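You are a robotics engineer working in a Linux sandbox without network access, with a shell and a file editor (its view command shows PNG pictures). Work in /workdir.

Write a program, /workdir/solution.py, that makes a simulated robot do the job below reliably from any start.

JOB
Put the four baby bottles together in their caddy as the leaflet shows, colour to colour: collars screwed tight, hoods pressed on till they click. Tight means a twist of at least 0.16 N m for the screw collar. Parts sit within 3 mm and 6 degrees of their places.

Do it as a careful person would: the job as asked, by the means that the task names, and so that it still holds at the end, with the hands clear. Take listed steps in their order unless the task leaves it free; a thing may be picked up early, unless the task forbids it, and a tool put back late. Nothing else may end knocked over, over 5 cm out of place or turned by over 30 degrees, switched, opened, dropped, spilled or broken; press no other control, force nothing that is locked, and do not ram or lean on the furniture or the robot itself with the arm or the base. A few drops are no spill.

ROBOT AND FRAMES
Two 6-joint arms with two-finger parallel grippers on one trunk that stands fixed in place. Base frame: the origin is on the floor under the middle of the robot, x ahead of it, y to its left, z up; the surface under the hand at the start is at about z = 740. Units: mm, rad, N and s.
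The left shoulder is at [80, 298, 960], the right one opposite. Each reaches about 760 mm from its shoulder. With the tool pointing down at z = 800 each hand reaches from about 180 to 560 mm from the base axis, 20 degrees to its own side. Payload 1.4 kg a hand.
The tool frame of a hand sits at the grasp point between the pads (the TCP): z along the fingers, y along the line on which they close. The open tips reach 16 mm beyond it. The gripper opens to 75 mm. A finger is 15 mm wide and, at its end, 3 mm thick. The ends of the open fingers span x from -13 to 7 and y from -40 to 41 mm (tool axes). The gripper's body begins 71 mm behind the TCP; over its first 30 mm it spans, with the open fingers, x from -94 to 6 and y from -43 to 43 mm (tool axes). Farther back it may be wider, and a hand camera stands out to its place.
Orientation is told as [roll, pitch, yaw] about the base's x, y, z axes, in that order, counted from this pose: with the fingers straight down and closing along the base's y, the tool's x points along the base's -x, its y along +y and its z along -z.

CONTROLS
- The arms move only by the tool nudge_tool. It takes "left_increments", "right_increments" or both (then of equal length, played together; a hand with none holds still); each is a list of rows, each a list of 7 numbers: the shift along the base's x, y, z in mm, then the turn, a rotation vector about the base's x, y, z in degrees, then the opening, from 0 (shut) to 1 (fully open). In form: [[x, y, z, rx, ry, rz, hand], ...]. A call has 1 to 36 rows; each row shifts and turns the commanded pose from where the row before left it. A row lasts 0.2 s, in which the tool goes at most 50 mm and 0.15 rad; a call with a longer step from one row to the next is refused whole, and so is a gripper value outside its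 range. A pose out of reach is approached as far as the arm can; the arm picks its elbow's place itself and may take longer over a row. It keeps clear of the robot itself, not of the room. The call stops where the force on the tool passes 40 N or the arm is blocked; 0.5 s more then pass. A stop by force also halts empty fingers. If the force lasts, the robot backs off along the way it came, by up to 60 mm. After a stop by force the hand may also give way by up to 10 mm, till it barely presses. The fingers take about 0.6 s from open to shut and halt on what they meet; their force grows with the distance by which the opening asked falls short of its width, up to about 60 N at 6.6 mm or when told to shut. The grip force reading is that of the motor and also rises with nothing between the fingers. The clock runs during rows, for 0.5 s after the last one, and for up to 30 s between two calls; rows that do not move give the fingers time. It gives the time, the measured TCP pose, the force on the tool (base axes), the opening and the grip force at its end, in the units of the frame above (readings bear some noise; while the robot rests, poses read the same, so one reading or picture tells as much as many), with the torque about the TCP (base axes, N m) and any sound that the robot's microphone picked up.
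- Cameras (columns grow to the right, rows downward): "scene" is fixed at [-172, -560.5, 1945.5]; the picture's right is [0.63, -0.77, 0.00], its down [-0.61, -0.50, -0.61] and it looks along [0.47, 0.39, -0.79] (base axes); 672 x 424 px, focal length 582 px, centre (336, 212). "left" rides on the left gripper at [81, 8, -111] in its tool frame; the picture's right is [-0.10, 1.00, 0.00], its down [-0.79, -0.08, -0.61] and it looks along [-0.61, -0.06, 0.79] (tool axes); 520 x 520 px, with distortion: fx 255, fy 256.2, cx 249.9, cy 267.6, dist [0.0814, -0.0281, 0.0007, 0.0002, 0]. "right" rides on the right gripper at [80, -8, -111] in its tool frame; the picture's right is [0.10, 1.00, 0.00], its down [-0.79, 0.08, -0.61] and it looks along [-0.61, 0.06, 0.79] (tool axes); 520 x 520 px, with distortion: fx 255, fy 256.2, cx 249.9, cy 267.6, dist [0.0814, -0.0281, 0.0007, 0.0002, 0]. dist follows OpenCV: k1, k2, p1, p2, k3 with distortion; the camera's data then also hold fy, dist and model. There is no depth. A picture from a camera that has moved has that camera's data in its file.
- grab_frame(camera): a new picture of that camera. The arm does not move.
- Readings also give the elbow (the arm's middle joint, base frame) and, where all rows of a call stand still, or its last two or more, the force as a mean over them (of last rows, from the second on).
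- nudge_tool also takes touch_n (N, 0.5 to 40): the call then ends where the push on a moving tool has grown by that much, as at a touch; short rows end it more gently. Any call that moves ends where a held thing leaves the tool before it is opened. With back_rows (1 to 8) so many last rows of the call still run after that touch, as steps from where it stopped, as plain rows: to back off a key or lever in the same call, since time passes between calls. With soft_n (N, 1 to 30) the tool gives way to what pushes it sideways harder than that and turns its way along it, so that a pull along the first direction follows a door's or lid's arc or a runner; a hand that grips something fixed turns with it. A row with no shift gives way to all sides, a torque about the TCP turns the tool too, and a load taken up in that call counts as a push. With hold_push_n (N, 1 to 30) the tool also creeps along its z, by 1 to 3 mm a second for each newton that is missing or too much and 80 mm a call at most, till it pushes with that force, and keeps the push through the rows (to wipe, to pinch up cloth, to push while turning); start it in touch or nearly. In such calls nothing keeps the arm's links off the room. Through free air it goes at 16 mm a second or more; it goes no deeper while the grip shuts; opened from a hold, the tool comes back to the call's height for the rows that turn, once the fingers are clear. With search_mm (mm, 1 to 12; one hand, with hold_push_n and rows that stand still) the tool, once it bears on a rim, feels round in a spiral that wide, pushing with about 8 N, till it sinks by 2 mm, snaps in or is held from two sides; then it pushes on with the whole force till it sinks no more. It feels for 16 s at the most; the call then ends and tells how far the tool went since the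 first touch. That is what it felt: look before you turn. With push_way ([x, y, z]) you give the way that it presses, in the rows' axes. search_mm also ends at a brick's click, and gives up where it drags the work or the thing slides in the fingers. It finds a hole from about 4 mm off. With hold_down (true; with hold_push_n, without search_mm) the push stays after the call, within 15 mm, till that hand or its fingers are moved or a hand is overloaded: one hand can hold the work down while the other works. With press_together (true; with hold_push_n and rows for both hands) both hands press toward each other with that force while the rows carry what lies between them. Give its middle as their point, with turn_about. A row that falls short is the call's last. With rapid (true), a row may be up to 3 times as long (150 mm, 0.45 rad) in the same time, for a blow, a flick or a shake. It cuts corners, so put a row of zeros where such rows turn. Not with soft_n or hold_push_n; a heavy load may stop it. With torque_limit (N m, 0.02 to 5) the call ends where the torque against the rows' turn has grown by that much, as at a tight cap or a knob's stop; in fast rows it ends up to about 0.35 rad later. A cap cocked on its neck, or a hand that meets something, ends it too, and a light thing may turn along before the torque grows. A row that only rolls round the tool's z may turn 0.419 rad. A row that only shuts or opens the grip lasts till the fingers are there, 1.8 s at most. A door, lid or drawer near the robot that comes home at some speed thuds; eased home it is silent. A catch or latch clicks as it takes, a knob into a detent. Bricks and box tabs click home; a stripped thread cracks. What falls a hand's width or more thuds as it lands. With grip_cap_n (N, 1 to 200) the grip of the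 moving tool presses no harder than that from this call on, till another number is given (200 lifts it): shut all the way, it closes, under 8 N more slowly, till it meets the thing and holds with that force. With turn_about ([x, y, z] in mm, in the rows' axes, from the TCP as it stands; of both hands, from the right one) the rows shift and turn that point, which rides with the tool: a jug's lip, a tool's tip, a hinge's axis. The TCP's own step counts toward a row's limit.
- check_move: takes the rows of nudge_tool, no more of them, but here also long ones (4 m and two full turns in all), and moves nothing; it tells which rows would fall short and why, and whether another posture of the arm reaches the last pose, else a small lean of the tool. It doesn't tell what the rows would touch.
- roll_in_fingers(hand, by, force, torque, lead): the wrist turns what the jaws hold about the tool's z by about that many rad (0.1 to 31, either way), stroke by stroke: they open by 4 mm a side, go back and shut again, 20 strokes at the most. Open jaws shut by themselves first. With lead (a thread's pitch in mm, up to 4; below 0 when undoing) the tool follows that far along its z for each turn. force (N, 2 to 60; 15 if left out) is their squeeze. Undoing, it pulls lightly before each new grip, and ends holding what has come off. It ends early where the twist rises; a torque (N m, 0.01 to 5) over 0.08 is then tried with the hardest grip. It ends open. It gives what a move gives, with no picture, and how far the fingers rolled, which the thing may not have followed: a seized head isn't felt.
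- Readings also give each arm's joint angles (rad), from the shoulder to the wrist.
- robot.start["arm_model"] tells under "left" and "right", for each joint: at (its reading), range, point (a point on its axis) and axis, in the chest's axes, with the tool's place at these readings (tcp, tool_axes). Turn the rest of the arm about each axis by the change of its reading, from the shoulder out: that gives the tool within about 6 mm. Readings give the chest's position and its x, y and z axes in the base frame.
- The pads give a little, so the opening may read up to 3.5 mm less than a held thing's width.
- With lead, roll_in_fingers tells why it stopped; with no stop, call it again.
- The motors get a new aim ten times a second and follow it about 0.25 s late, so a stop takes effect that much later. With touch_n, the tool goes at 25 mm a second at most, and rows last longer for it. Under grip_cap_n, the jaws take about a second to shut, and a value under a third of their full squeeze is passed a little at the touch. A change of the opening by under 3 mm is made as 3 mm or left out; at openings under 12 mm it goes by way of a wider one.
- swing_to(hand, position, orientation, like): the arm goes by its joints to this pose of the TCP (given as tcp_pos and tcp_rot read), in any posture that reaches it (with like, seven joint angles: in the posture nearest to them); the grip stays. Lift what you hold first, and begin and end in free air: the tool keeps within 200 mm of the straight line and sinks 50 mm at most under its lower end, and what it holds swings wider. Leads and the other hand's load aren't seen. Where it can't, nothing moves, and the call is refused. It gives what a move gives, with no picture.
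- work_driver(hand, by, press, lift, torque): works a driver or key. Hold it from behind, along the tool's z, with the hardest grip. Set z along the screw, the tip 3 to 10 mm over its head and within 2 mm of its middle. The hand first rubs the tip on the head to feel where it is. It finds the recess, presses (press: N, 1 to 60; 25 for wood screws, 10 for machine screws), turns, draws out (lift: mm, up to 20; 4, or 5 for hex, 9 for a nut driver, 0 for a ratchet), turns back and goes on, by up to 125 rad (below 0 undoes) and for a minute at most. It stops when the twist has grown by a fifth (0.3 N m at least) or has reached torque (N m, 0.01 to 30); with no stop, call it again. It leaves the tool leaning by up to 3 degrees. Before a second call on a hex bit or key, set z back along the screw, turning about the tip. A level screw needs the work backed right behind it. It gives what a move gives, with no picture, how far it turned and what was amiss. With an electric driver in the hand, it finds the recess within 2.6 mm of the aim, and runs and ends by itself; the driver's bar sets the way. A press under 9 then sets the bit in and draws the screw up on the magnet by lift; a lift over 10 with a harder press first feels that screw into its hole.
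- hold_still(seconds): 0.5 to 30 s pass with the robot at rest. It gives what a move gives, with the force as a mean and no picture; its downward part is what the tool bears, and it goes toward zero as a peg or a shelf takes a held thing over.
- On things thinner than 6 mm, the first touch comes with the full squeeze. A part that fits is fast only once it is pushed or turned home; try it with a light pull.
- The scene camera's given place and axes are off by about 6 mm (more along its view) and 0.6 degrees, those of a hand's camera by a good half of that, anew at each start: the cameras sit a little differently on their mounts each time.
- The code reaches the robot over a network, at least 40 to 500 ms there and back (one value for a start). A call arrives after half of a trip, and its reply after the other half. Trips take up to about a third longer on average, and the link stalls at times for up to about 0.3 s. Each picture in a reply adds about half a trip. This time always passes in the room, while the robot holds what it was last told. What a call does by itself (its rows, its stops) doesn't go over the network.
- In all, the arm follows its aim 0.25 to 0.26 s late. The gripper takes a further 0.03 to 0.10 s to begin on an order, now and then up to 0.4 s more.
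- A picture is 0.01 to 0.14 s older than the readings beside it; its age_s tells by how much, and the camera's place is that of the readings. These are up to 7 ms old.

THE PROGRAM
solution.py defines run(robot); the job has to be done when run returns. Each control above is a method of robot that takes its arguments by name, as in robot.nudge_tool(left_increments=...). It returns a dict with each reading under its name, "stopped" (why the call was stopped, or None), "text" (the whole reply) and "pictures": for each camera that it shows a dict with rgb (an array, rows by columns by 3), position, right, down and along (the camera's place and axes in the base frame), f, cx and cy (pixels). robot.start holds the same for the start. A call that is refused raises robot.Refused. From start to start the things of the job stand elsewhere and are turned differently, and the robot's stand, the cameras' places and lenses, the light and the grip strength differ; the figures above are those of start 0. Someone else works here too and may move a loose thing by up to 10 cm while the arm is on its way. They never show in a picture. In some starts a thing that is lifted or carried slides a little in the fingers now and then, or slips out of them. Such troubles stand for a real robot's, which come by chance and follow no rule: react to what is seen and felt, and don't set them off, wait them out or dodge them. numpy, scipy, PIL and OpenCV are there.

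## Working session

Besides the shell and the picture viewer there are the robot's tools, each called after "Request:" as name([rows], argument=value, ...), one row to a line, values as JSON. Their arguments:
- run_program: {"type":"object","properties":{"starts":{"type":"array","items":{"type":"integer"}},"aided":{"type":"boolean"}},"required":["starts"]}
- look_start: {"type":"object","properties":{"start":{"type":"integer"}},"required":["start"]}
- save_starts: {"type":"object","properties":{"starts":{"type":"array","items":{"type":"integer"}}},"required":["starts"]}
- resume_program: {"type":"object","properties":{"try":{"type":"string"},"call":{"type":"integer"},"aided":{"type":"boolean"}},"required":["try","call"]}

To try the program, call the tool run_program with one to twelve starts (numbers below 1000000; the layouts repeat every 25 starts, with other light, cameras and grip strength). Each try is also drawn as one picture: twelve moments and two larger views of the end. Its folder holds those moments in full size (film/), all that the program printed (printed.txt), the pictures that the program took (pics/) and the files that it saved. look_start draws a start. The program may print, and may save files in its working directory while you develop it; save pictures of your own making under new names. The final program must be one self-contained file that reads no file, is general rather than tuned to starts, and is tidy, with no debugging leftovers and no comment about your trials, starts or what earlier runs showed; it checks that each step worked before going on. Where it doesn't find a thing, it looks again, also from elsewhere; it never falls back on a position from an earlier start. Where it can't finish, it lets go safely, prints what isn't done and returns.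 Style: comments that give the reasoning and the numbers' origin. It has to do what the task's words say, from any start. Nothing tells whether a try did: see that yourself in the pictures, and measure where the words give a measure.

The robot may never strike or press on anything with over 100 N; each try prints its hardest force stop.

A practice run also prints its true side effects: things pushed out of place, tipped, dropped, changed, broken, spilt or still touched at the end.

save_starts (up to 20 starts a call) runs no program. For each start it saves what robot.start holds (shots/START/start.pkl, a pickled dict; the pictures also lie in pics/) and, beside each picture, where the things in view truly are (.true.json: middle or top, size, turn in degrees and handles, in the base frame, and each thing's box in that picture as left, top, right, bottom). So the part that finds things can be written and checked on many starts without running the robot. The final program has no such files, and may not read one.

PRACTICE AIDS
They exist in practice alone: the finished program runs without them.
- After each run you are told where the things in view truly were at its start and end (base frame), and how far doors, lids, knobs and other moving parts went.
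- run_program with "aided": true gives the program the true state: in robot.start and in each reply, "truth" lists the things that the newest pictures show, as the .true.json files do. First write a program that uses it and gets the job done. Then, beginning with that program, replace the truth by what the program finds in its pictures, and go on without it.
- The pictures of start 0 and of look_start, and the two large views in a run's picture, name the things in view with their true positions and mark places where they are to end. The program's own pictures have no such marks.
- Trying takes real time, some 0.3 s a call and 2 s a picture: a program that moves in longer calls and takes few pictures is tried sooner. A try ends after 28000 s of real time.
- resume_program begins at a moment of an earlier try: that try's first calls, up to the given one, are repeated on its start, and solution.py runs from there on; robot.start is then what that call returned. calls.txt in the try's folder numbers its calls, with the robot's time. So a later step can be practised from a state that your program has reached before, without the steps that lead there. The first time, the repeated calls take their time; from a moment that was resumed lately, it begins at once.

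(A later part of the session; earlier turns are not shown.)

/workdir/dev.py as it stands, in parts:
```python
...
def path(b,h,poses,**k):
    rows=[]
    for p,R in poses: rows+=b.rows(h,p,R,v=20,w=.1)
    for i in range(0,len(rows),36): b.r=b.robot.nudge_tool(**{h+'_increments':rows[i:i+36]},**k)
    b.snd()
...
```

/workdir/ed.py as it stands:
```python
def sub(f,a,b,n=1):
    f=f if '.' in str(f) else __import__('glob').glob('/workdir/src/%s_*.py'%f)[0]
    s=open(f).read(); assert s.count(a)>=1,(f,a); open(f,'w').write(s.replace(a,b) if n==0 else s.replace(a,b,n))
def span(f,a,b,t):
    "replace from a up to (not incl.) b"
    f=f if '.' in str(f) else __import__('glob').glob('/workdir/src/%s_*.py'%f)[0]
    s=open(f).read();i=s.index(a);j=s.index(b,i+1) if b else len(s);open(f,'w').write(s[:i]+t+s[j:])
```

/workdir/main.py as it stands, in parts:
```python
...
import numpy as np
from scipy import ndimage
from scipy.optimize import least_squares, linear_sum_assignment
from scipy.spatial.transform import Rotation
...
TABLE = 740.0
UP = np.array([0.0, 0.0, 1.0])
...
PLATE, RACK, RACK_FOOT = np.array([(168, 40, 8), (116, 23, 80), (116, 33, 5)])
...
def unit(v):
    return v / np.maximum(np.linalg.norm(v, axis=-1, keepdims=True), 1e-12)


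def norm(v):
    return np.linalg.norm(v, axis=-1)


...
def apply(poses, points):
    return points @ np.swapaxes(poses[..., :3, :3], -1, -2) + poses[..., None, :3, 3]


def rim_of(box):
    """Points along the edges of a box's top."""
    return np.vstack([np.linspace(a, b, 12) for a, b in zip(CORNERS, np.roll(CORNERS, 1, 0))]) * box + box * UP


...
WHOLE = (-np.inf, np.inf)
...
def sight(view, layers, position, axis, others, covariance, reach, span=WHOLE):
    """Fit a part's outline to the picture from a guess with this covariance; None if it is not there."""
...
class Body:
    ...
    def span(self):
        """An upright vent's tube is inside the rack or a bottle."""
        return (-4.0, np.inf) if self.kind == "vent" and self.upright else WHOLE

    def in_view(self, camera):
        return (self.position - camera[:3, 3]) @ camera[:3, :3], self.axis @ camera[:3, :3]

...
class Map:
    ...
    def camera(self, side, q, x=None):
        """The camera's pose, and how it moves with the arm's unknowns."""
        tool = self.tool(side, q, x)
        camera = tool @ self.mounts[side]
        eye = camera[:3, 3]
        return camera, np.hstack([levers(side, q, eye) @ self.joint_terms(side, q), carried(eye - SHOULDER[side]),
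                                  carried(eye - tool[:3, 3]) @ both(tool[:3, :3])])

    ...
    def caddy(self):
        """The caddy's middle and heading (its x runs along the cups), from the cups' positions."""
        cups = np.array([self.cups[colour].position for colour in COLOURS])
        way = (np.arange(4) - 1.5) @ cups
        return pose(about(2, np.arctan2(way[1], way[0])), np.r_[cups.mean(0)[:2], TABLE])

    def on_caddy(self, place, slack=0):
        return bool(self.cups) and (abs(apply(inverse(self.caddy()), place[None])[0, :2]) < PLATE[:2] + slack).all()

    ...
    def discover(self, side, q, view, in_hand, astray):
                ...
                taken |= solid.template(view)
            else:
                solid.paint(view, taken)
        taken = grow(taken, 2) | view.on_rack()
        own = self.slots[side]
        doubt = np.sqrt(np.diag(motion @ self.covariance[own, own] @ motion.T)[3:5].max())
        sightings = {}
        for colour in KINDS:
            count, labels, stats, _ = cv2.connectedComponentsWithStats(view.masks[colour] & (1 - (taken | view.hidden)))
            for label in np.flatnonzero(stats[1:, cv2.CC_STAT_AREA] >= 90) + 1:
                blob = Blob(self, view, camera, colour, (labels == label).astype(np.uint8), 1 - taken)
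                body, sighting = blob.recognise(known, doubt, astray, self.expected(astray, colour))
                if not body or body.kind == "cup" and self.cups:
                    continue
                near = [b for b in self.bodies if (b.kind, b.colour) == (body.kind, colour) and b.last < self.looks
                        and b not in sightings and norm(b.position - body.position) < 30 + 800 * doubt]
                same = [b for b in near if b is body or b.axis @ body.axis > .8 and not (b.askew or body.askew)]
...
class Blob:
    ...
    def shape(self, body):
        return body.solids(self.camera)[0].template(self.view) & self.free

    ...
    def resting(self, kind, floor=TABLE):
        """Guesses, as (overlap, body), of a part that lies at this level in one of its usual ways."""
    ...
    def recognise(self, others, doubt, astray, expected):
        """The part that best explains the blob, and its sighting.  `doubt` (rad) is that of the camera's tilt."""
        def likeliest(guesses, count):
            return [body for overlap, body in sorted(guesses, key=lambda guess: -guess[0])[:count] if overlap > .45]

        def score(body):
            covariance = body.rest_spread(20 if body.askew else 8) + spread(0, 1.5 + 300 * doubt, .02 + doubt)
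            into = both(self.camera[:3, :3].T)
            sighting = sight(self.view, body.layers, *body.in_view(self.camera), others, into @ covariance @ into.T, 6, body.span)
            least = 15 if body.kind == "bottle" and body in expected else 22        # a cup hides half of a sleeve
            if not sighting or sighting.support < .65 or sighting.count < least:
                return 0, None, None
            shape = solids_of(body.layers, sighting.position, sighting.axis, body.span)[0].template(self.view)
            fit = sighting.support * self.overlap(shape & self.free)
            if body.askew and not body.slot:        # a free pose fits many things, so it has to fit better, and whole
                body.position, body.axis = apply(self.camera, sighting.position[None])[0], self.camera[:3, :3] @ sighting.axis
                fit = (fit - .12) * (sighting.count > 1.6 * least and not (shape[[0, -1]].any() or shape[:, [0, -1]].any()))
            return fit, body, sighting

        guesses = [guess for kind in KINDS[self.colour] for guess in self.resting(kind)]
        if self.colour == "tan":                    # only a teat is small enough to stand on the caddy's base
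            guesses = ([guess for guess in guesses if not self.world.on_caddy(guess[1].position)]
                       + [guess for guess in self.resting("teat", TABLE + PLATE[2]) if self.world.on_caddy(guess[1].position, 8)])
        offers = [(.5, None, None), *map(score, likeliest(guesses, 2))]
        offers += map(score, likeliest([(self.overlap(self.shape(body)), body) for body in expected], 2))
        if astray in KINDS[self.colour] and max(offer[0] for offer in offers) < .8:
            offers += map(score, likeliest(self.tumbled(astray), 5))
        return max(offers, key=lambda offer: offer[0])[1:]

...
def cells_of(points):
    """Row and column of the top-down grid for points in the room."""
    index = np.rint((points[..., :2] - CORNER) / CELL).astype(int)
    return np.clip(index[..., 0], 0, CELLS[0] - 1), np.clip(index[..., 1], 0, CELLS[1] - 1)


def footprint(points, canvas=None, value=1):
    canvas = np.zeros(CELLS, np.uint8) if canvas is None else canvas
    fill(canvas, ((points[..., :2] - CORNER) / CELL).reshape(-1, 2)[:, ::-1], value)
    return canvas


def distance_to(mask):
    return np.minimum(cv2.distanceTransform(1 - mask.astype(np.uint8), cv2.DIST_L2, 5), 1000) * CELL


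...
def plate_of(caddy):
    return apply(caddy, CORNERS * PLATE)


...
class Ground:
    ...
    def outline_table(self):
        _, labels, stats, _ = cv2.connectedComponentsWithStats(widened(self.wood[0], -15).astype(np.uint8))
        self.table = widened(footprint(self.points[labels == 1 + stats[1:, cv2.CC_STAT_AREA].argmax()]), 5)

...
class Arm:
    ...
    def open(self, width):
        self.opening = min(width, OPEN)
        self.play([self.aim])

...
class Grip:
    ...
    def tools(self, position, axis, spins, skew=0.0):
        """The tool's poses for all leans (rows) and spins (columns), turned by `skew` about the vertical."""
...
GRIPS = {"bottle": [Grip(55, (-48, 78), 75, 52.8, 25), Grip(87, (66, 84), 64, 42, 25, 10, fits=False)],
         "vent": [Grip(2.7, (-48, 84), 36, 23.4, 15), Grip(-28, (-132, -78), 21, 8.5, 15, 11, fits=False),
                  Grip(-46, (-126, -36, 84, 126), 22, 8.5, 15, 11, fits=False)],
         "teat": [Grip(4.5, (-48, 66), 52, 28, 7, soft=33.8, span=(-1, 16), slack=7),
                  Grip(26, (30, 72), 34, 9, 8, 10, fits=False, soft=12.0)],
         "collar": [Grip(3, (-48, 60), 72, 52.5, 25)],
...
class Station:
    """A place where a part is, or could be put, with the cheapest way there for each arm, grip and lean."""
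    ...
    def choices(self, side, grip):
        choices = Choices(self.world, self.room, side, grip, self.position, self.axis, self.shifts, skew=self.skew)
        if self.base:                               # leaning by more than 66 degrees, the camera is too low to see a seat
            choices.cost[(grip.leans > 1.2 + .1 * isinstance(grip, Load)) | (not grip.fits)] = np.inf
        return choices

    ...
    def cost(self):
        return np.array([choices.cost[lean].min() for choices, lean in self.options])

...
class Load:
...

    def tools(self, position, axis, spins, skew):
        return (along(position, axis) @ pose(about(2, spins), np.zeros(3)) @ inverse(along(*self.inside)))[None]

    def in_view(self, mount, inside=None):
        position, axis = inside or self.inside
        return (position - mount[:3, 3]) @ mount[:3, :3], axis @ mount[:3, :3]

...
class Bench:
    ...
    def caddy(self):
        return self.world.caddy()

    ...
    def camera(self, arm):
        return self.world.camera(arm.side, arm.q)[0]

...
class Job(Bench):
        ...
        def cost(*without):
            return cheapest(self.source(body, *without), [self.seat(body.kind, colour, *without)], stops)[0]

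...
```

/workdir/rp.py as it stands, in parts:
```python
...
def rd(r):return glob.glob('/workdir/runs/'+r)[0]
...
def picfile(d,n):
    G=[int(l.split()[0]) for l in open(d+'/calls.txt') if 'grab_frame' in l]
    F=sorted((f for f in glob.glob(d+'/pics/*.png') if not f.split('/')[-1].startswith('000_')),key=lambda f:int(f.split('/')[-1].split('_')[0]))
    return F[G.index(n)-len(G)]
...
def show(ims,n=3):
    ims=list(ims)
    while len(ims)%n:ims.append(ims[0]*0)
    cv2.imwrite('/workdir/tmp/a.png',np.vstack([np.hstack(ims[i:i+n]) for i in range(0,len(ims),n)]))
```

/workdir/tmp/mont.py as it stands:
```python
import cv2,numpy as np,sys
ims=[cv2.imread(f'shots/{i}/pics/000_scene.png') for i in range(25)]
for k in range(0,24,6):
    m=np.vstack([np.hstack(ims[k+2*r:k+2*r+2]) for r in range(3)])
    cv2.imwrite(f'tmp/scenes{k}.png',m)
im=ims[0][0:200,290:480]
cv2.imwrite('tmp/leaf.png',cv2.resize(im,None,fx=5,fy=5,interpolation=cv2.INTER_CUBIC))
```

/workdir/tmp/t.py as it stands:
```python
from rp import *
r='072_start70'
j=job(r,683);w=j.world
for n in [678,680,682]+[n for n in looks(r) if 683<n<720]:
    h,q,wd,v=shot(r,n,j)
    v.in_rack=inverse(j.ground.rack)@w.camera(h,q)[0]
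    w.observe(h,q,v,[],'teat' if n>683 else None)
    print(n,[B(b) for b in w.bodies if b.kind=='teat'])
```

```bash
cd /workdir && grep -n "\.tools(" src/6_plan.py | cut -c1-160; awk 'length>125{print FILENAME":"FNR": "$0}' src/*.py
```

```text
69:        self.tools = grip.tools(position, axis, spins, skew)
src/3_map.py:247:             misfit = [pull[i:i + 5] @ np.linalg.solve(weight[i:i + 5, i:i + 5], pull[i:i + 5]) for i in range(0, len(rows), 5)]
src/3_map.py:362:                 + [Body(kind, colour, base.position + shift, axis, axis is not UP) for base in bases for shift, axis in places])
src/3_map.py:498:                 middle = self.eye + (unit(middle - self.eye) + ray - own) * norm(middle - self.eye) * np.sqrt(area / self.area)
src/3_map.py:512:             sighting = sight(self.view, body.layers, *body.in_view(self.camera), others, into @ covariance @ into.T, 6, body.span)
src/3_map.py:519:                 body.position, body.axis = apply(self.camera, sighting.position[None])[0], self.camera[:3, :3] @ sighting.axis
src/3_map.py:526:                        + [guess for guess in self.resting("teat", TABLE + PLATE[2]) if self.world.on_caddy(guess[1].position, 8)])
src/4_room.py:160:                            apply(pose(np.stack([back, y, cross(y, back)], -1), points[..., 3, :]), np.array(forearm, float))], -2)
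src/4_room.py:187:                     np.minimum(layer, cv2.LUT(distance, np.hypot(np.arange(256), above).clip(0, 255).astype(np.uint8)), layer)
src/6_plan.py:14:     def __init__(self, height, leans, opening, width, force, depth=8.0, fits=True, soft=None, span=WHOLE, slack=4.5, top=np.inf):
src/6_plan.py:211:             inner, outer = (view.coloured(self.body.colour, view.project(points + way * normals), np.nan) for way in (-1.5, 1.5))
src/7_bench.py:15: LOOKOUTS = np.reshape(np.meshgrid(np.arange(-60, 49, 18), (250, 330, 410, 490), 990, (0, 15, 30), np.arange(-90, 91, 45)), (5, -1))
src/8_job.py:241:         fixed, rim = distance_to((self.ground.board > 0) | footprint(plate_of(self.caddy())) | ~self.ground.table), rim_of(RACK_FOOT)
src/8_job.py:250:                 if cost < least and fixed[cells_of(apply(way, rim))].min() >= min(10, fixed[cells_of(apply(rack, rim))].min()):
src/8_job.py:302:         return Station(self.world, room, GRIPS[kind], base.position + height * UP, UP, [rise / 2 * UP, (rise + 6) * UP], base)
src/8_job.py:445:                     offers.append((choices.cost[best] + min(after, 10), side, shift, choices.tools[best], choices.back[best]))
```

```bash
cd /workdir && cat > tmp/e.py <<'EOF'
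import sys;sys.path.insert(0,'/workdir')
from ed import *
sub(1,'from scipy import ndimage\n','')
sub(3,'count, labels, stats, _ = cv2','_, labels, stats, _ = cv2')
sub(6,'def tools(self, position, axis, spins, skew):\n','def tools(self, position, axis, spins, _):\n')
sub(3,'''5], pull[i:i + 5]) for i in range(0, len(rows), 5)]''','''5], pull[i:i + 5])
                      for i in range(0, len(rows), 5)]''')
sub(3,'''axis is not UP) for base in bases for shift, axis in places])''','''axis is not UP)
                   for base in bases for shift, axis in places])''')
sub(3,'''                middle = self.eye + (unit(middle - self.eye) + ray - own) * norm(middle - self.eye) * np.sqrt(area / self.area)
''','''                distance = norm(middle - self.eye) * np.sqrt(area / self.area)
                middle = self.eye + (unit(middle - self.eye) + ray - own) * distance
''')
sub(3,'''            sighting = sight(self.view, body.layers, *body.in_view(self.camera), others, into @ covariance @ into.T, 6, body.span)
''','''            covariance = into @ covariance @ into.T
            sighting = sight(self.view, body.layers, *body.in_view(self.camera), others, covariance, 6, body.span)
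''')
sub(3,'''                body.position, body.axis = apply(self.camera, sighting.position[None])[0], self.camera[:3, :3] @ sighting.axis
''','''                body.position = apply(self.camera, sighting.position[None])[0]
                body.axis = self.camera[:3, :3] @ sighting.axis
''')
span(3,'''            guesses = ([guess for guess in guesses if not''','''        offers = [(.5''','''            raised = self.resting("teat", TABLE + PLATE[2])
            guesses = ([guess for guess in guesses if not self.world.on_caddy(guess[1].position)]
                       + [guess for guess in raised if self.world.on_caddy(guess[1].position, 8)])
''')
sub(4,'''points[..., 3, :]), np.array(forearm, float))], -2)''','''points[..., 3, :]),
                                 np.array(forearm, float))], -2)''')
sub(4,'''                    np.minimum(layer, cv2.LUT(distance, np.hypot(np.arange(256), above).clip(0, 255).astype(np.uint8)), layer)
''','''                    slant = np.hypot(np.arange(256), above).clip(0, 255).astype(np.uint8)
                    np.minimum(layer, cv2.LUT(distance, slant), layer)
''')
sub(6,'''fits=True, soft=None, span=WHOLE, slack=4.5, top=np.inf):''','''fits=True, soft=None, span=WHOLE,
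                 slack=4.5, top=np.inf):''')
sub(6,'''way * normals), np.nan) for way in (-1.5, 1.5))''','''way * normals), np.nan)
                            for way in (-1.5, 1.5))''')
sub(7,'''LOOKOUTS = np.reshape(np.meshgrid(np.arange(-60, 49, 18), (250, 330, 410, 490), 990, (0, 15, 30), np.arange(-90, 91, 45)), (5, -1))''','''LOOKOUTS = np.reshape(np.meshgrid(range(-60, 49, 18), (250, 330, 410, 490), 990, (0, 15, 30), range(-90, 91, 45)), (5, -1))''')
sub(8,'''        fixed, rim = distance_to((self.ground.board > 0) | footprint(plate_of(self.caddy())) | ~self.ground.table), rim_of(RACK_FOOT)
''','''        fixed = distance_to((self.ground.board > 0) | footprint(plate_of(self.caddy())) | ~self.ground.table)
        rim = rim_of(RACK_FOOT)
        margin = min(10, fixed[cells_of(apply(rack, rim))].min())
''')
sub(8,'''.min() >= min(10, fixed[cells_of(apply(rack, rim))].min()):''','''.min() >= margin:''')
sub(8,'''        return Station(self.world, room, GRIPS[kind], base.position + height * UP, UP, [rise / 2 * UP, (rise + 6) * UP], base)
''','''        way_out = [rise / 2 * UP, (rise + 6) * UP]
        return Station(self.world, room, GRIPS[kind], base.position + height * UP, UP, way_out, base)
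''')
sub(8,'''                    offers.append((choices.cost[best] + min(after, 10), side, shift, choices.tools[best], choices.back[best]))
''','''                    cost = choices.cost[best] + min(after, 10)
                    offers.append((cost, side, shift, choices.tools[best], choices.back[best]))
''')
EOF
./py tmp/e.py; python3 build.py final; ./py tmp/lint.py; ./py tmp/t.py | head -4; cp -r src src073; grep -n "ndimage" wrap.py rp.py; cmp solution.py main.py
```

```text
once ['run']
never read set()
2959 lines; >120: 34 >130: 0 max 125
678 []
680 ['tan teat [460.95  38.61 748.24] t0 s1']
682 ['tan teat [461.28  38.51 748.5 ] t0 s2']
685 ['tan teat [460.03  40.13 748.02] t0 s3']
```

Request:
run_program(starts=[100,101,102,103,104,105])

```text
start 100: the program ran to its end; ended at 2173 s after 1175 calls; force stops 0; side effects: none; picture: runs/073_start100/film.png
truly, at the start (base frame, mm): bottle caddy middle [560.0, 132.0, 756.0], turned -91.0 degrees; baby bottle middle [493.0, 352.0, 790.0], turned -177.0 degrees; vent tube middle [548.0, -385.0, 753.0], turned 68.0 degrees; teat middle [330.0, -35.0, 760.0], turned 8.0 degrees; baby bottle middle [453.0, 242.0, 790.0], turned 150.0 degrees; vent tube middle [647.0, -384.0, 753.0], turned 136.0 degrees; teat middle [472.0, -18.0, 760.0], turned 119.0 degrees; baby bottle middle [623.0, 359.0, 790.0], turned -49.0 degrees; vent tube middle [582.0, -199.0, 753.0], turned -107.0 degrees; teat middle [661.0, -4.0, 760.0], turned 149.0 degrees; baby bottle middle [752.0, 442.0, 790.0], turned 114.0 degrees; vent tube middle [400.0, -384.0, 753.0], turned 55.0 degrees; teat middle [658.0, -142.0, 760.0], turned 13.0 degrees; screw collar middle [385.0, -123.0, 749.0], turned -92.0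 degrees; bottle hood middle [432.0, 532.0, 764.0], turned -18.0 degrees; screw collar middle [466.0, -132.0, 749.0], turned -92.0 degrees
truly, at the end (base frame, mm): bottle caddy middle [527.0, 158.0, 756.0], turned -106.0 degrees; baby bottle middle [561.0, 276.0, 798.0], turned -45.0 degrees; vent tube middle [538.0, 196.0, 816.0], turned -87.0 degrees; baby bottle middle [538.0, 196.0, 798.0], turned -109.0 degrees; vent tube middle [515.0, 119.0, 816.0], turned 164.0 degrees; baby bottle middle [516.0, 119.0, 798.0], turned 32.0 degrees; vent tube middle [561.0, 277.0, 816.0], turned 129.0 degrees; baby bottle middle [495.0, 39.0, 798.0], turned 127.0 degrees; vent tube middle [494.0, 38.0, 816.0], turned 159.0 degrees; screw collar middle [561.0, 276.0, 846.0], turned -61.0 degrees; bottle hood middle [561.0, 276.0, 873.0], turned -78.0 degrees; screw collar middle [538.0, 196.0, 846.0], turned -81.0 degrees; bottle hood middle [538.0, 196.0, 873.0], turned 151.0 degrees; screw collar middle [516.0, 119.0, 846.0], turned 56.0 degrees; bottle hood middle [516.0, 119.0, 873.0], turned 59.0 degrees; screw collar middle [495.0, 39.0, 846.0], turned 157.0 degrees

start 101: the program ran to its end; ended at 1671 s after 618 calls; force stops 0; side effects: none; picture: runs/073_start101/film.png
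truly, at the start (base frame, mm): bottle caddy middle [546.0, 72.0, 756.0], turned -91.0 degrees; baby bottle middle [448.0, 56.0, 790.0], turned -24.0 degrees; vent tube middle [573.0, -411.0, 753.0], turned -154.0 degrees; teat middle [759.0, -341.0, 760.0], turned 165.0 degrees; baby bottle middle [389.0, 438.0, 790.0], turned 174.0 degrees; vent tube middle [423.0, -374.0, 753.0], turned -105.0 degrees; teat middle [445.0, -34.0, 760.0], turned -82.0 degrees; baby bottle middle [686.0, 243.0, 790.0], turned -164.0 degrees; vent tube middle [497.0, -397.0, 753.0], turned -75.0 degrees; teat middle [670.0, -3.0, 760.0], turned 117.0 degrees; baby bottle middle [512.0, 466.0, 790.0], turned 55.0 degrees; vent tube middle [369.0, -297.0, 753.0], turned -87.0 degrees; teat middle [556.0, -146.0, 760.0], turned 21.0 degrees; screw collar middle [359.0, -146.0, 749.0], turned 83.0 degrees; bottle hood middle [403.0, 306.0, 764.0], turned 78.0 degrees; screw collar middle [484.0, -197.0, 749.0], turned 3.0 degrees
truly, at the end (base frame, mm): bottle caddy middle [514.0, 84.0, 756.0], turned -100.0 degrees; baby bottle middle [534.0, 205.0, 798.0], turned 37.0 degrees; vent tube middle [534.0, 206.0, 816.0], turned 81.0 degrees; teat middle [714.0, 149.0, 752.0], turned 26.0 degrees; baby bottle middle [520.0, 126.0, 798.0], turned 129.0 degrees; vent tube middle [491.0, -37.0, 816.0], turned -161.0 degrees; teat middle [534.0, 206.0, 870.0], turned -44.0 degrees; baby bottle middle [506.0, 44.0, 798.0], turned -171.0 degrees; vent tube middle [506.0, 44.0, 816.0], turned 70.0 degrees; teat middle [506.0, 43.0, 870.0], turned 116.0 degrees; baby bottle middle [491.0, -36.0, 798.0], turned -5.0 degrees; vent tube middle [520.0, 126.0, 816.0], turned 64.0 degrees; teat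 middle [491.0, -37.0, 870.0], turned 39.0 degrees; screw collar middle [359.0, -146.0, 749.0], turned 83.0 degrees; bottle hood middle [403.0, 306.0, 764.0], turned 78.0 degrees; screw collar middle [484.0, -197.0, 749.0], turned 3.0 degrees
Trying again: there is no way to stand the tan teat up.
Trying again: there is no way to stand the tan teat up.
Trying again: there is no way to stand the tan teat up.
Trying again: there is no way to stand the tan teat up.
Trying again: there is no way to stand the tan teat up.
Trying again: there is no way to stand the tan teat up.
Trying again: there is no way to stand the tan teat up.
Trying again: there is no way to stand the tan teat up.
Trying again: there is no way to stand the tan teat up.
Trying again: there is no way to stand the tan teat up.
Trying again: there is no way to stand the tan teat up.
Trying again: there is no way to stand the tan teat up.
Trying again: there is no way to stand the tan teat up.
Trying again: there is no way to stand the tan teat up.
Trying again: there is no way to stand the tan teat up.
Trying again: there is no way to stand the tan teat up.
Trying again: there is no way to stand the tan teat up.
Trying again: there is no way to stand the tan teat up.
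Giving up: too many tries went wrong.
Not done on the teal bottle: collar, hood.
Not done on the pink bottle: teat, collar, hood.
Not done on the yellow bottle: collar, hood.
Not done on the purple bottle: collar, hood.

start 102: the program ran to its end; ended at 2386 s after 1169 calls; force stops 0; side effects: none; picture: runs/073_start102/film.png
truly, at the start (base frame, mm): bottle caddy middle [538.0, 81.0, 756.0], turned -97.0 degrees; baby bottle middle [502.0, 353.0, 790.0], turned 70.0 degrees; vent tube middle [407.0, -272.0, 753.0], turned -106.0 degrees; teat middle [323.0, -222.0, 760.0], turned 110.0 degrees; baby bottle middle [392.0, 130.0, 790.0], turned 163.0 degrees; vent tube middle [341.0, -107.0, 753.0], turned -87.0 degrees; teat middle [380.0, -454.0, 760.0], turned -167.0 degrees; baby bottle middle [728.0, 350.0, 790.0], turned -160.0 degrees; vent tube middle [472.0, -390.0, 753.0], turned 97.0 degrees; teat middle [755.0, -364.0, 760.0], turned -104.0 degrees; baby bottle middle [346.0, 386.0, 790.0], turned -53.0 degrees; vent tube middle [564.0, -297.0, 793.0], turned -119.0 degrees; teat middle [717.0, -213.0, 760.0], turned 94.0 degrees; screw collar middle [295.0, -11.0, 749.0], turned -162.0 degrees; bottle hood middle [588.0, 358.0, 764.0], turned -7.0 degrees; screw collar middle [676.0, -293.0, 749.0], turned -150.0 degrees
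truly, at the end (base frame, mm): bottle caddy middle [510.0, 92.0, 756.0], turned -100.0 degrees; baby bottle middle [519.0, 132.0, 798.0], turned -20.0 degrees; vent tube middle [505.0, 51.0, 816.0], turned 144.0 degrees; baby bottle middle [505.0, 51.0, 798.0], turned -78.0 degrees; baby bottle middle [491.0, -29.0, 798.0], turned 121.0 degrees; vent tube middle [490.0, -30.0, 816.0], turned 130.0 degrees; screw collar middle [519.0, 132.0, 846.0], turned -66.0 degrees; bottle hood middle [519.0, 132.0, 873.0], turned 65.0 degrees; screw collar middle [505.0, 51.0, 846.0], turned -33.0 degrees; bottle hood middle [505.0, 51.0, 873.0], turned -24.0 degrees; screw collar middle [491.0, -29.0, 846.0], turned 113.0 degrees; bottle hood middle [491.0, -29.0, 873.0], turned -19.0 degrees; drying stand middle [472.0, -326.0, 780.0], turned -90.0 degrees
Trying again: the pink bottle is not where it was.

start 103: the program ran to its end; ended at 2562 s after 1174 calls; force stops 0; side effects: none; picture: runs/073_start103/film.png
truly, at the start (base frame, mm): bottle caddy middle [544.0, -9.0, 756.0], turned -86.0 degrees; baby bottle middle [568.0, 275.0, 790.0], turned -111.0 degrees; vent tube middle [620.0, -391.0, 753.0], turned -12.0 degrees; teat middle [325.0, 63.0, 760.0], turned -92.0 degrees; baby bottle middle [394.0, 461.0, 790.0], turned 76.0 degrees; vent tube middle [450.0, -454.0, 753.0], turned 26.0 degrees; teat middle [431.0, -231.0, 760.0], turned -131.0 degrees; baby bottle middle [514.0, 396.0, 790.0], turned -178.0 degrees; vent tube middle [530.0, -312.0, 753.0], turned 89.0 degrees; teat middle [546.0, -234.0, 760.0], turned 47.0 degrees; baby bottle middle [424.0, 24.0, 790.0], turned 8.0 degrees; vent tube middle [637.0, -298.0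, 753.0], turned 145.0 degrees; teat middle [537.0, -481.0, 760.0], turned -34.0 degrees; screw collar middle [299.0, -372.0, 749.0], turned -171.0 degrees; bottle hood middle [328.0, 358.0, 764.0], turned 51.0 degrees; screw collar middle [333.0, -189.0, 749.0], turned 95.0 degrees
truly, at the end (base frame, mm): bottle caddy middle [503.0, -7.0, 756.0], turned -85.0 degrees; baby bottle middle [494.0, 116.0, 798.0], turned -26.0 degrees; vent tube middle [509.0, -47.0, 816.0], turned 82.0 degrees; baby bottle middle [500.0, 34.0, 798.0], turned 56.0 degrees; vent tube middle [500.0, 34.0, 816.0], turned 140.0 degrees; teat middle [516.0, -128.0, 870.0], turned -24.0 degrees; baby bottle middle [508.0, -47.0, 798.0], turned 159.0 degrees; vent tube middle [516.0, -128.0, 816.0], turned -138.0 degrees; teat middle [509.0, -47.0, 870.0], turned 115.0 degrees; baby bottle middle [515.0, -129.0, 798.0], turned 83.0 degrees; screw collar middle [494.0, 116.0, 846.0], turned -129.0 degrees; bottle hood middle [494.0, 116.0, 873.0], turned 13.0 degrees; screw collar middle [500.0, 34.0, 846.0], turned -3.0 degrees; bottle hood middle [500.0, 34.0, 873.0], turned 104.0 degrees; screw collar middle [508.0, -47.0, 846.0], turned 103.0 degrees; bottle hood middle [508.0, -47.0, 874.0], turned -76.0 degrees
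Trying again: the right arm stopped: something is in the way.

start 104: the program ran to its end; ended at 2107 s after 1074 calls; force stops 0; side effects: none; picture: runs/073_start104/film.png
truly, at the start (base frame, mm): bottle caddy middle [532.0, 60.0, 756.0], turned -90.0 degrees; baby bottle middle [487.0, 426.0, 790.0], turned 86.0 degrees; vent tube middle [480.0, -163.0, 753.0], turned 100.0 degrees; teat middle [328.0, -24.0, 760.0], turned 144.0 degrees; baby bottle middle [377.0, 152.0, 790.0], turned -121.0 degrees; vent tube middle [633.0, -272.0, 753.0], turned 136.0 degrees; teat middle [340.0, -410.0, 760.0], turned 83.0 degrees; baby bottle middle [499.0, 324.0, 790.0], turned -130.0 degrees; vent tube middle [584.0, -428.0, 753.0], turned -146.0 degrees; teat middle [615.0, 157.0, 760.0], turned -74.0 degrees; baby bottle middle [593.0, 482.0, 790.0], turned -73.0 degrees; vent tube middle [658.0, -329.0, 753.0], turned -103.0 degrees; teat middle [403.0, -32.0, 760.0], turned 156.0 degrees; screw collar middle [304.0, -215.0, 749.0], turned 19.0 degrees; bottle hood middle [388.0, 265.0, 764.0], turned 141.0 degrees; screw collar middle [507.0, -241.0, 749.0], turned -165.0 degrees
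truly, at the end (base frame, mm): bottle caddy middle [502.0, 87.0, 756.0], turned -98.0 degrees; baby bottle middle [518.0, 209.0, 798.0], turned -179.0 degrees; baby bottle middle [509.0, 127.0, 798.0], turned -66.0 degrees; baby bottle middle [497.0, 46.0, 798.0], turned -138.0 degrees; baby bottle middle [484.0, -33.0, 798.0], turned -99.0 degrees; screw collar middle [518.0, 209.0, 846.0], turned -5.0 degrees; bottle hood middle [518.0, 209.0, 873.0], turned 134.0 degrees; screw collar middle [509.0, 127.0, 846.0], turned 147.0 degrees; bottle hood middle [509.0, 127.0, 873.0], turned 5.0 degrees; screw collar middle [497.0, 46.0, 846.0], turned -146.0 degrees; bottle hood middle [497.0, 46.0, 873.0], turned 32.0 degrees; screw collar middle [484.0, -33.0, 846.0], turned -73.0 degrees; bottle hood middle [484.0, -33.0, 873.0], turned -13.0 degrees; drying stand middle [472.0, -325.0, 780.0], turned -90.0 degrees

start 105: the program ran to its end; ended at 2278 s after 1190 calls; force stops 0; side effects: none; picture: runs/073_start105/film.png
truly, at the start (base frame, mm): bottle caddy middle [500.0, 122.0, 756.0], turned 17.0 degrees; baby bottle middle [670.0, 311.0, 790.0], turned 175.0 degrees; vent tube middle [690.0, -328.0, 753.0], turned 57.0 degrees; teat middle [524.0, -95.0, 760.0], turned 109.0 degrees; baby bottle middle [558.0, 282.0, 790.0], turned -33.0 degrees; vent tube middle [382.0, -220.0, 753.0], turned 86.0 degrees; teat middle [519.0, -457.0, 760.0], turned 58.0 degrees; baby bottle middle [693.0, 437.0, 790.0], turned 119.0 degrees; vent tube middle [501.0, -291.0, 793.0], turned 49.0 degrees; teat middle [741.0, -215.0, 760.0], turned -59.0 degrees; baby bottle middle [409.0, 511.0, 790.0], turned 131.0 degrees; vent tube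 middle [356.0, -446.0, 753.0], turned 149.0 degrees; teat middle [483.0, -26.0, 760.0], turned 86.0 degrees; screw collar middle [540.0, -180.0, 749.0], turned 148.0 degrees; bottle hood middle [520.0, 411.0, 764.0], turned -130.0 degrees; screw collar middle [611.0, -90.0, 749.0], turned -5.0 degrees
truly, at the end (base frame, mm): bottle caddy middle [466.0, 112.0, 756.0], turned 35.0 degrees; baby bottle middle [364.0, 42.0, 798.0], turned -176.0 degrees; baby bottle middle [431.0, 88.0, 798.0], turned -14.0 degrees; baby bottle middle [498.0, 136.0, 798.0], turned 177.0 degrees; vent tube middle [364.0, 42.0, 816.0], turned 149.0 degrees; baby bottle middle [568.0, 183.0, 798.0], turned -168.0 degrees; vent tube middle [567.0, 182.0, 816.0], turned 179.0 degrees; screw collar middle [364.0, 42.0, 846.0], turned 66.0 degrees; bottle hood middle [364.0, 42.0, 873.0], turned -145.0 degrees; screw collar middle [431.0, 88.0, 846.0], turned -103.0 degrees; bottle hood middle [431.0, 88.0, 873.0], turned -108.0 degrees; screw collar middle [498.0, 136.0, 846.0], turned -97.0 degrees; bottle hood middle [498.0, 136.0, 873.0], turned 57.0 degrees; screw collar middle [568.0, 183.0, 846.0], turned -97.0 degrees; bottle hood middle [568.0, 183.0, 873.0], turned 76.0 degrees; drying stand middle [487.0, -324.0, 780.0], turned -77.0 degrees
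```

```bash
cd /workdir && ls runs/073_start101 runs/073_start101/film | head -40; grep -n -i "left the tool\|thud\|stopped" runs/073_start101/calls.txt | head; head -3 runs/073_start101/calls.txt | cut -c1-200; cat > tmp/ends.py <<'EOF'
import sys,cv2,numpy as np,glob
ims=[]
for d in sys.argv[1:]:
    im=cv2.imread(f'/workdir/runs/{d}/film.png');h,w=im.shape[:2]
    print(im.shape);ims.append(im)
EOF
./py tmp/ends.py 073_start100
```

```text
runs/073_start101:
calls.txt
film
film.png
pics
printed.txt
solution.py

runs/073_start101/film:
00_0s.png
01_40s.png
02_107s.png
03_159s.png
04_255s.png
05_353s.png
06_552s.png
07_757s.png
08_937s.png
09_1104s.png
10_1394s.png
11_1671s.png
1 2.9 s nudge_tool
2 3.8 s swing_to
3 6.7 s nudge_tool
(1000, 1280, 3)
```

View /workdir/runs/073_start101/film.png

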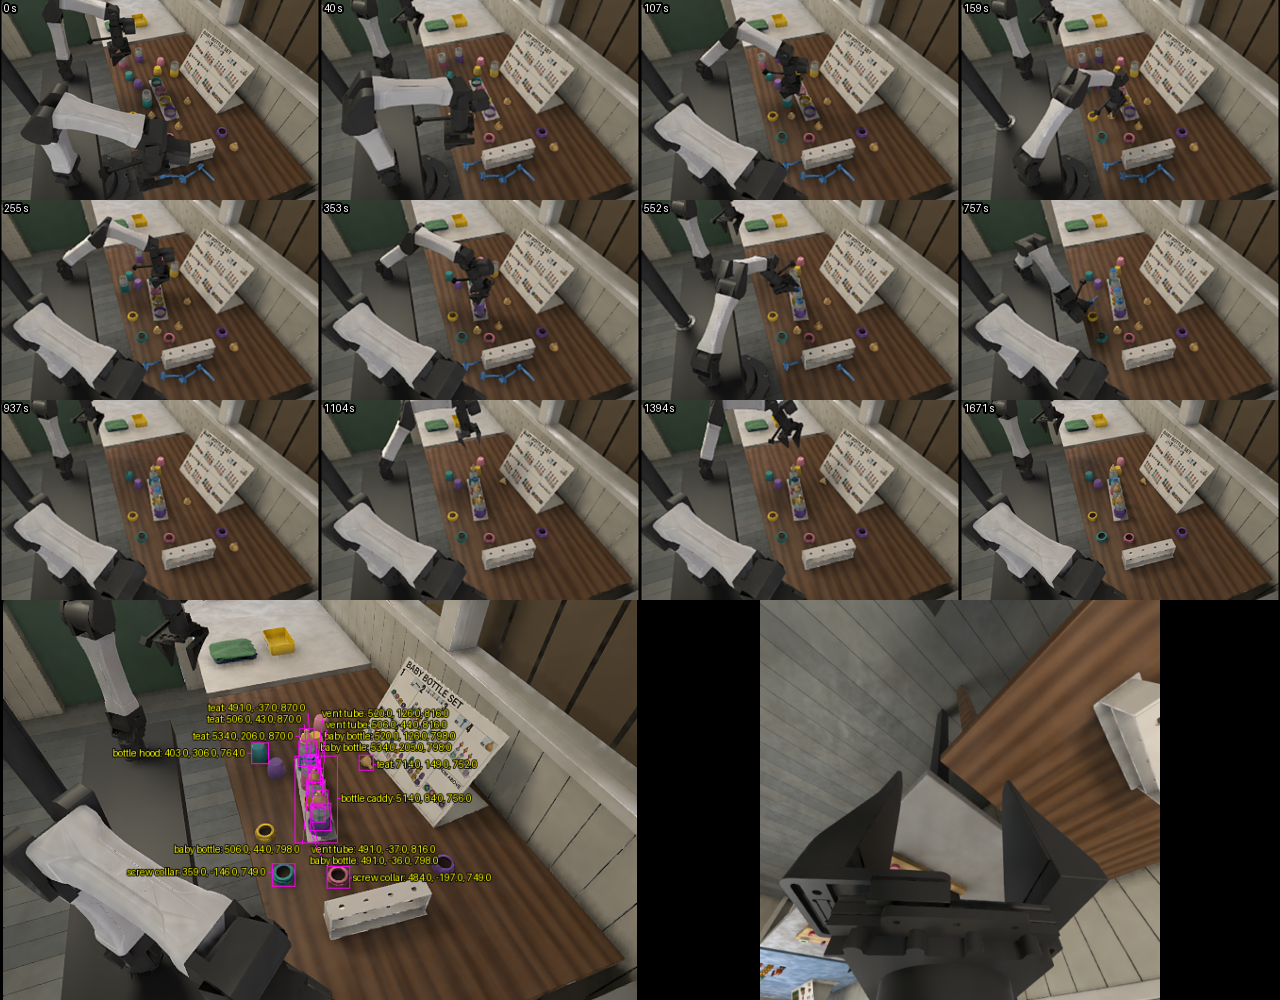

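```bash
cd /workdir && awk '$2>930 && $2<1130' runs/073_start101/calls.txt | awk '{printf "%s:%s:%s ", $1,$2,substr($4,1,1)}'; echo; ls runs/073_start101/pics | grep png | wc -l; grep -c grab_frame runs/073_start101/calls.txt; ls runs/073_start101/pics | grep png | sort -n | tail -3; cat mont.py
```

```text
471:931.7:n 472:931.8:g 473:937.4:n 474:943.2:n 475:943.4:g 476:946.5:n 477:946.7:g 478:949.7:n 479:949.9:g 480:950.3:g 481:953.5:n 482:955.0:n 483:955.2:g 484:959.5:n 485:959.7:g 486:962.5:n 487:964.9:n 488:965.1:g 489:967.8:n 490:968.0:g 491:969.3:n 492:970.4:n 493:972.7:n 494:972.9:g 495:976.8:n 496:977.0:g 497:980.1:n 498:980.3:g 499:986.5:n 500:986.7:g 501:989.7:n 502:992.0:n 503:992.2:g 504:995.3:n 505:995.5:g 506:997.9:n 507:1000.4:n 508:1002.7:n 509:1002.9:g 510:1006.5:n 511:1008.0:n 512:1008.2:g 513:1014.0:n 514:1014.9:s 515:1015.1:g 516:1017.8:n 517:1020.3:n 518:1020.5:g 519:1023.2:n 520:1025.5:n 521:1027.8:n 522:1028.0:g 523:1030.6:n 524:1032.9:n 525:1035.2:n 526:1037.5:n 527:1039.8:n 528:1040.0:g 529:1042.6:n 530:1044.9:n 531:1047.2:n 532:1049.5:n 533:1051.8:n 534:1052.0:g 535:1053.3:n 536:1054.4:n 537:1056.7:n 538:1056.9:g 539:1061.3:n 540:1061.5:g 541:1067.4:n 542:1071.9:n 543:1072.1:g 544:1075.8:n 545:1076.0:g 546:1104.2:n 547:1104.4:g 548:1107.7:n 549:1107.9:g 
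223
220
674_left.png
676_left.png
678_left.png
import sys,glob,cv2,numpy as np
d=glob.glob('/workdir/runs/'+sys.argv[1])[0];n=int(sys.argv[2]);have=sorted(int(f[-8:-4]) for f in glob.glob(d+'/v*.jpg'))
ims=[]
for a in sys.argv[3:]:
    k=min(have,key=lambda h:abs(h-int(a)+.1));im=cv2.imread(f'{d}/v{k:04d}.jpg')[:520]
    if n>2: im=cv2.resize(im,None,fx=2/n,fy=2/n,interpolation=cv2.INTER_AREA)
    ims.append(im)
while len(ims)%n:ims.append(ims[0]*0)
cv2.imwrite('/workdir/tmp/a.png',np.vstack([np.hstack(ims[i:i+n]) for i in range(0,len(ims),n)]))
```

```bash
cd /workdir && cat > pm.py <<'EOF'
"raw pictures of a run by call number -> tmp/a.png"
from rp import *
d=rd(sys.argv[1]);n=int(sys.argv[2]);ims=[]
G=[int(l.split()[0]) for l in open(d+'/calls.txt') if 'grab_frame' in l]
for a in sys.argv[3:]:
    k=min(G,key=lambda g:abs(g-int(a)));im=cv2.imread(picfile(d,k))[:400].copy();cv2.putText(im,str(k),(5,22),0,.8,(0,255,255),2)
    ims.append(cv2.resize(im,None,fx=3/max(n,3),fy=3/max(n,3),interpolation=cv2.INTER_AREA))
show(ims,n)
EOF
./py pm.py 073_start101 4 503 509 512 515 518 522 528 534 538 540 543 547
```

```text
(no output)
```

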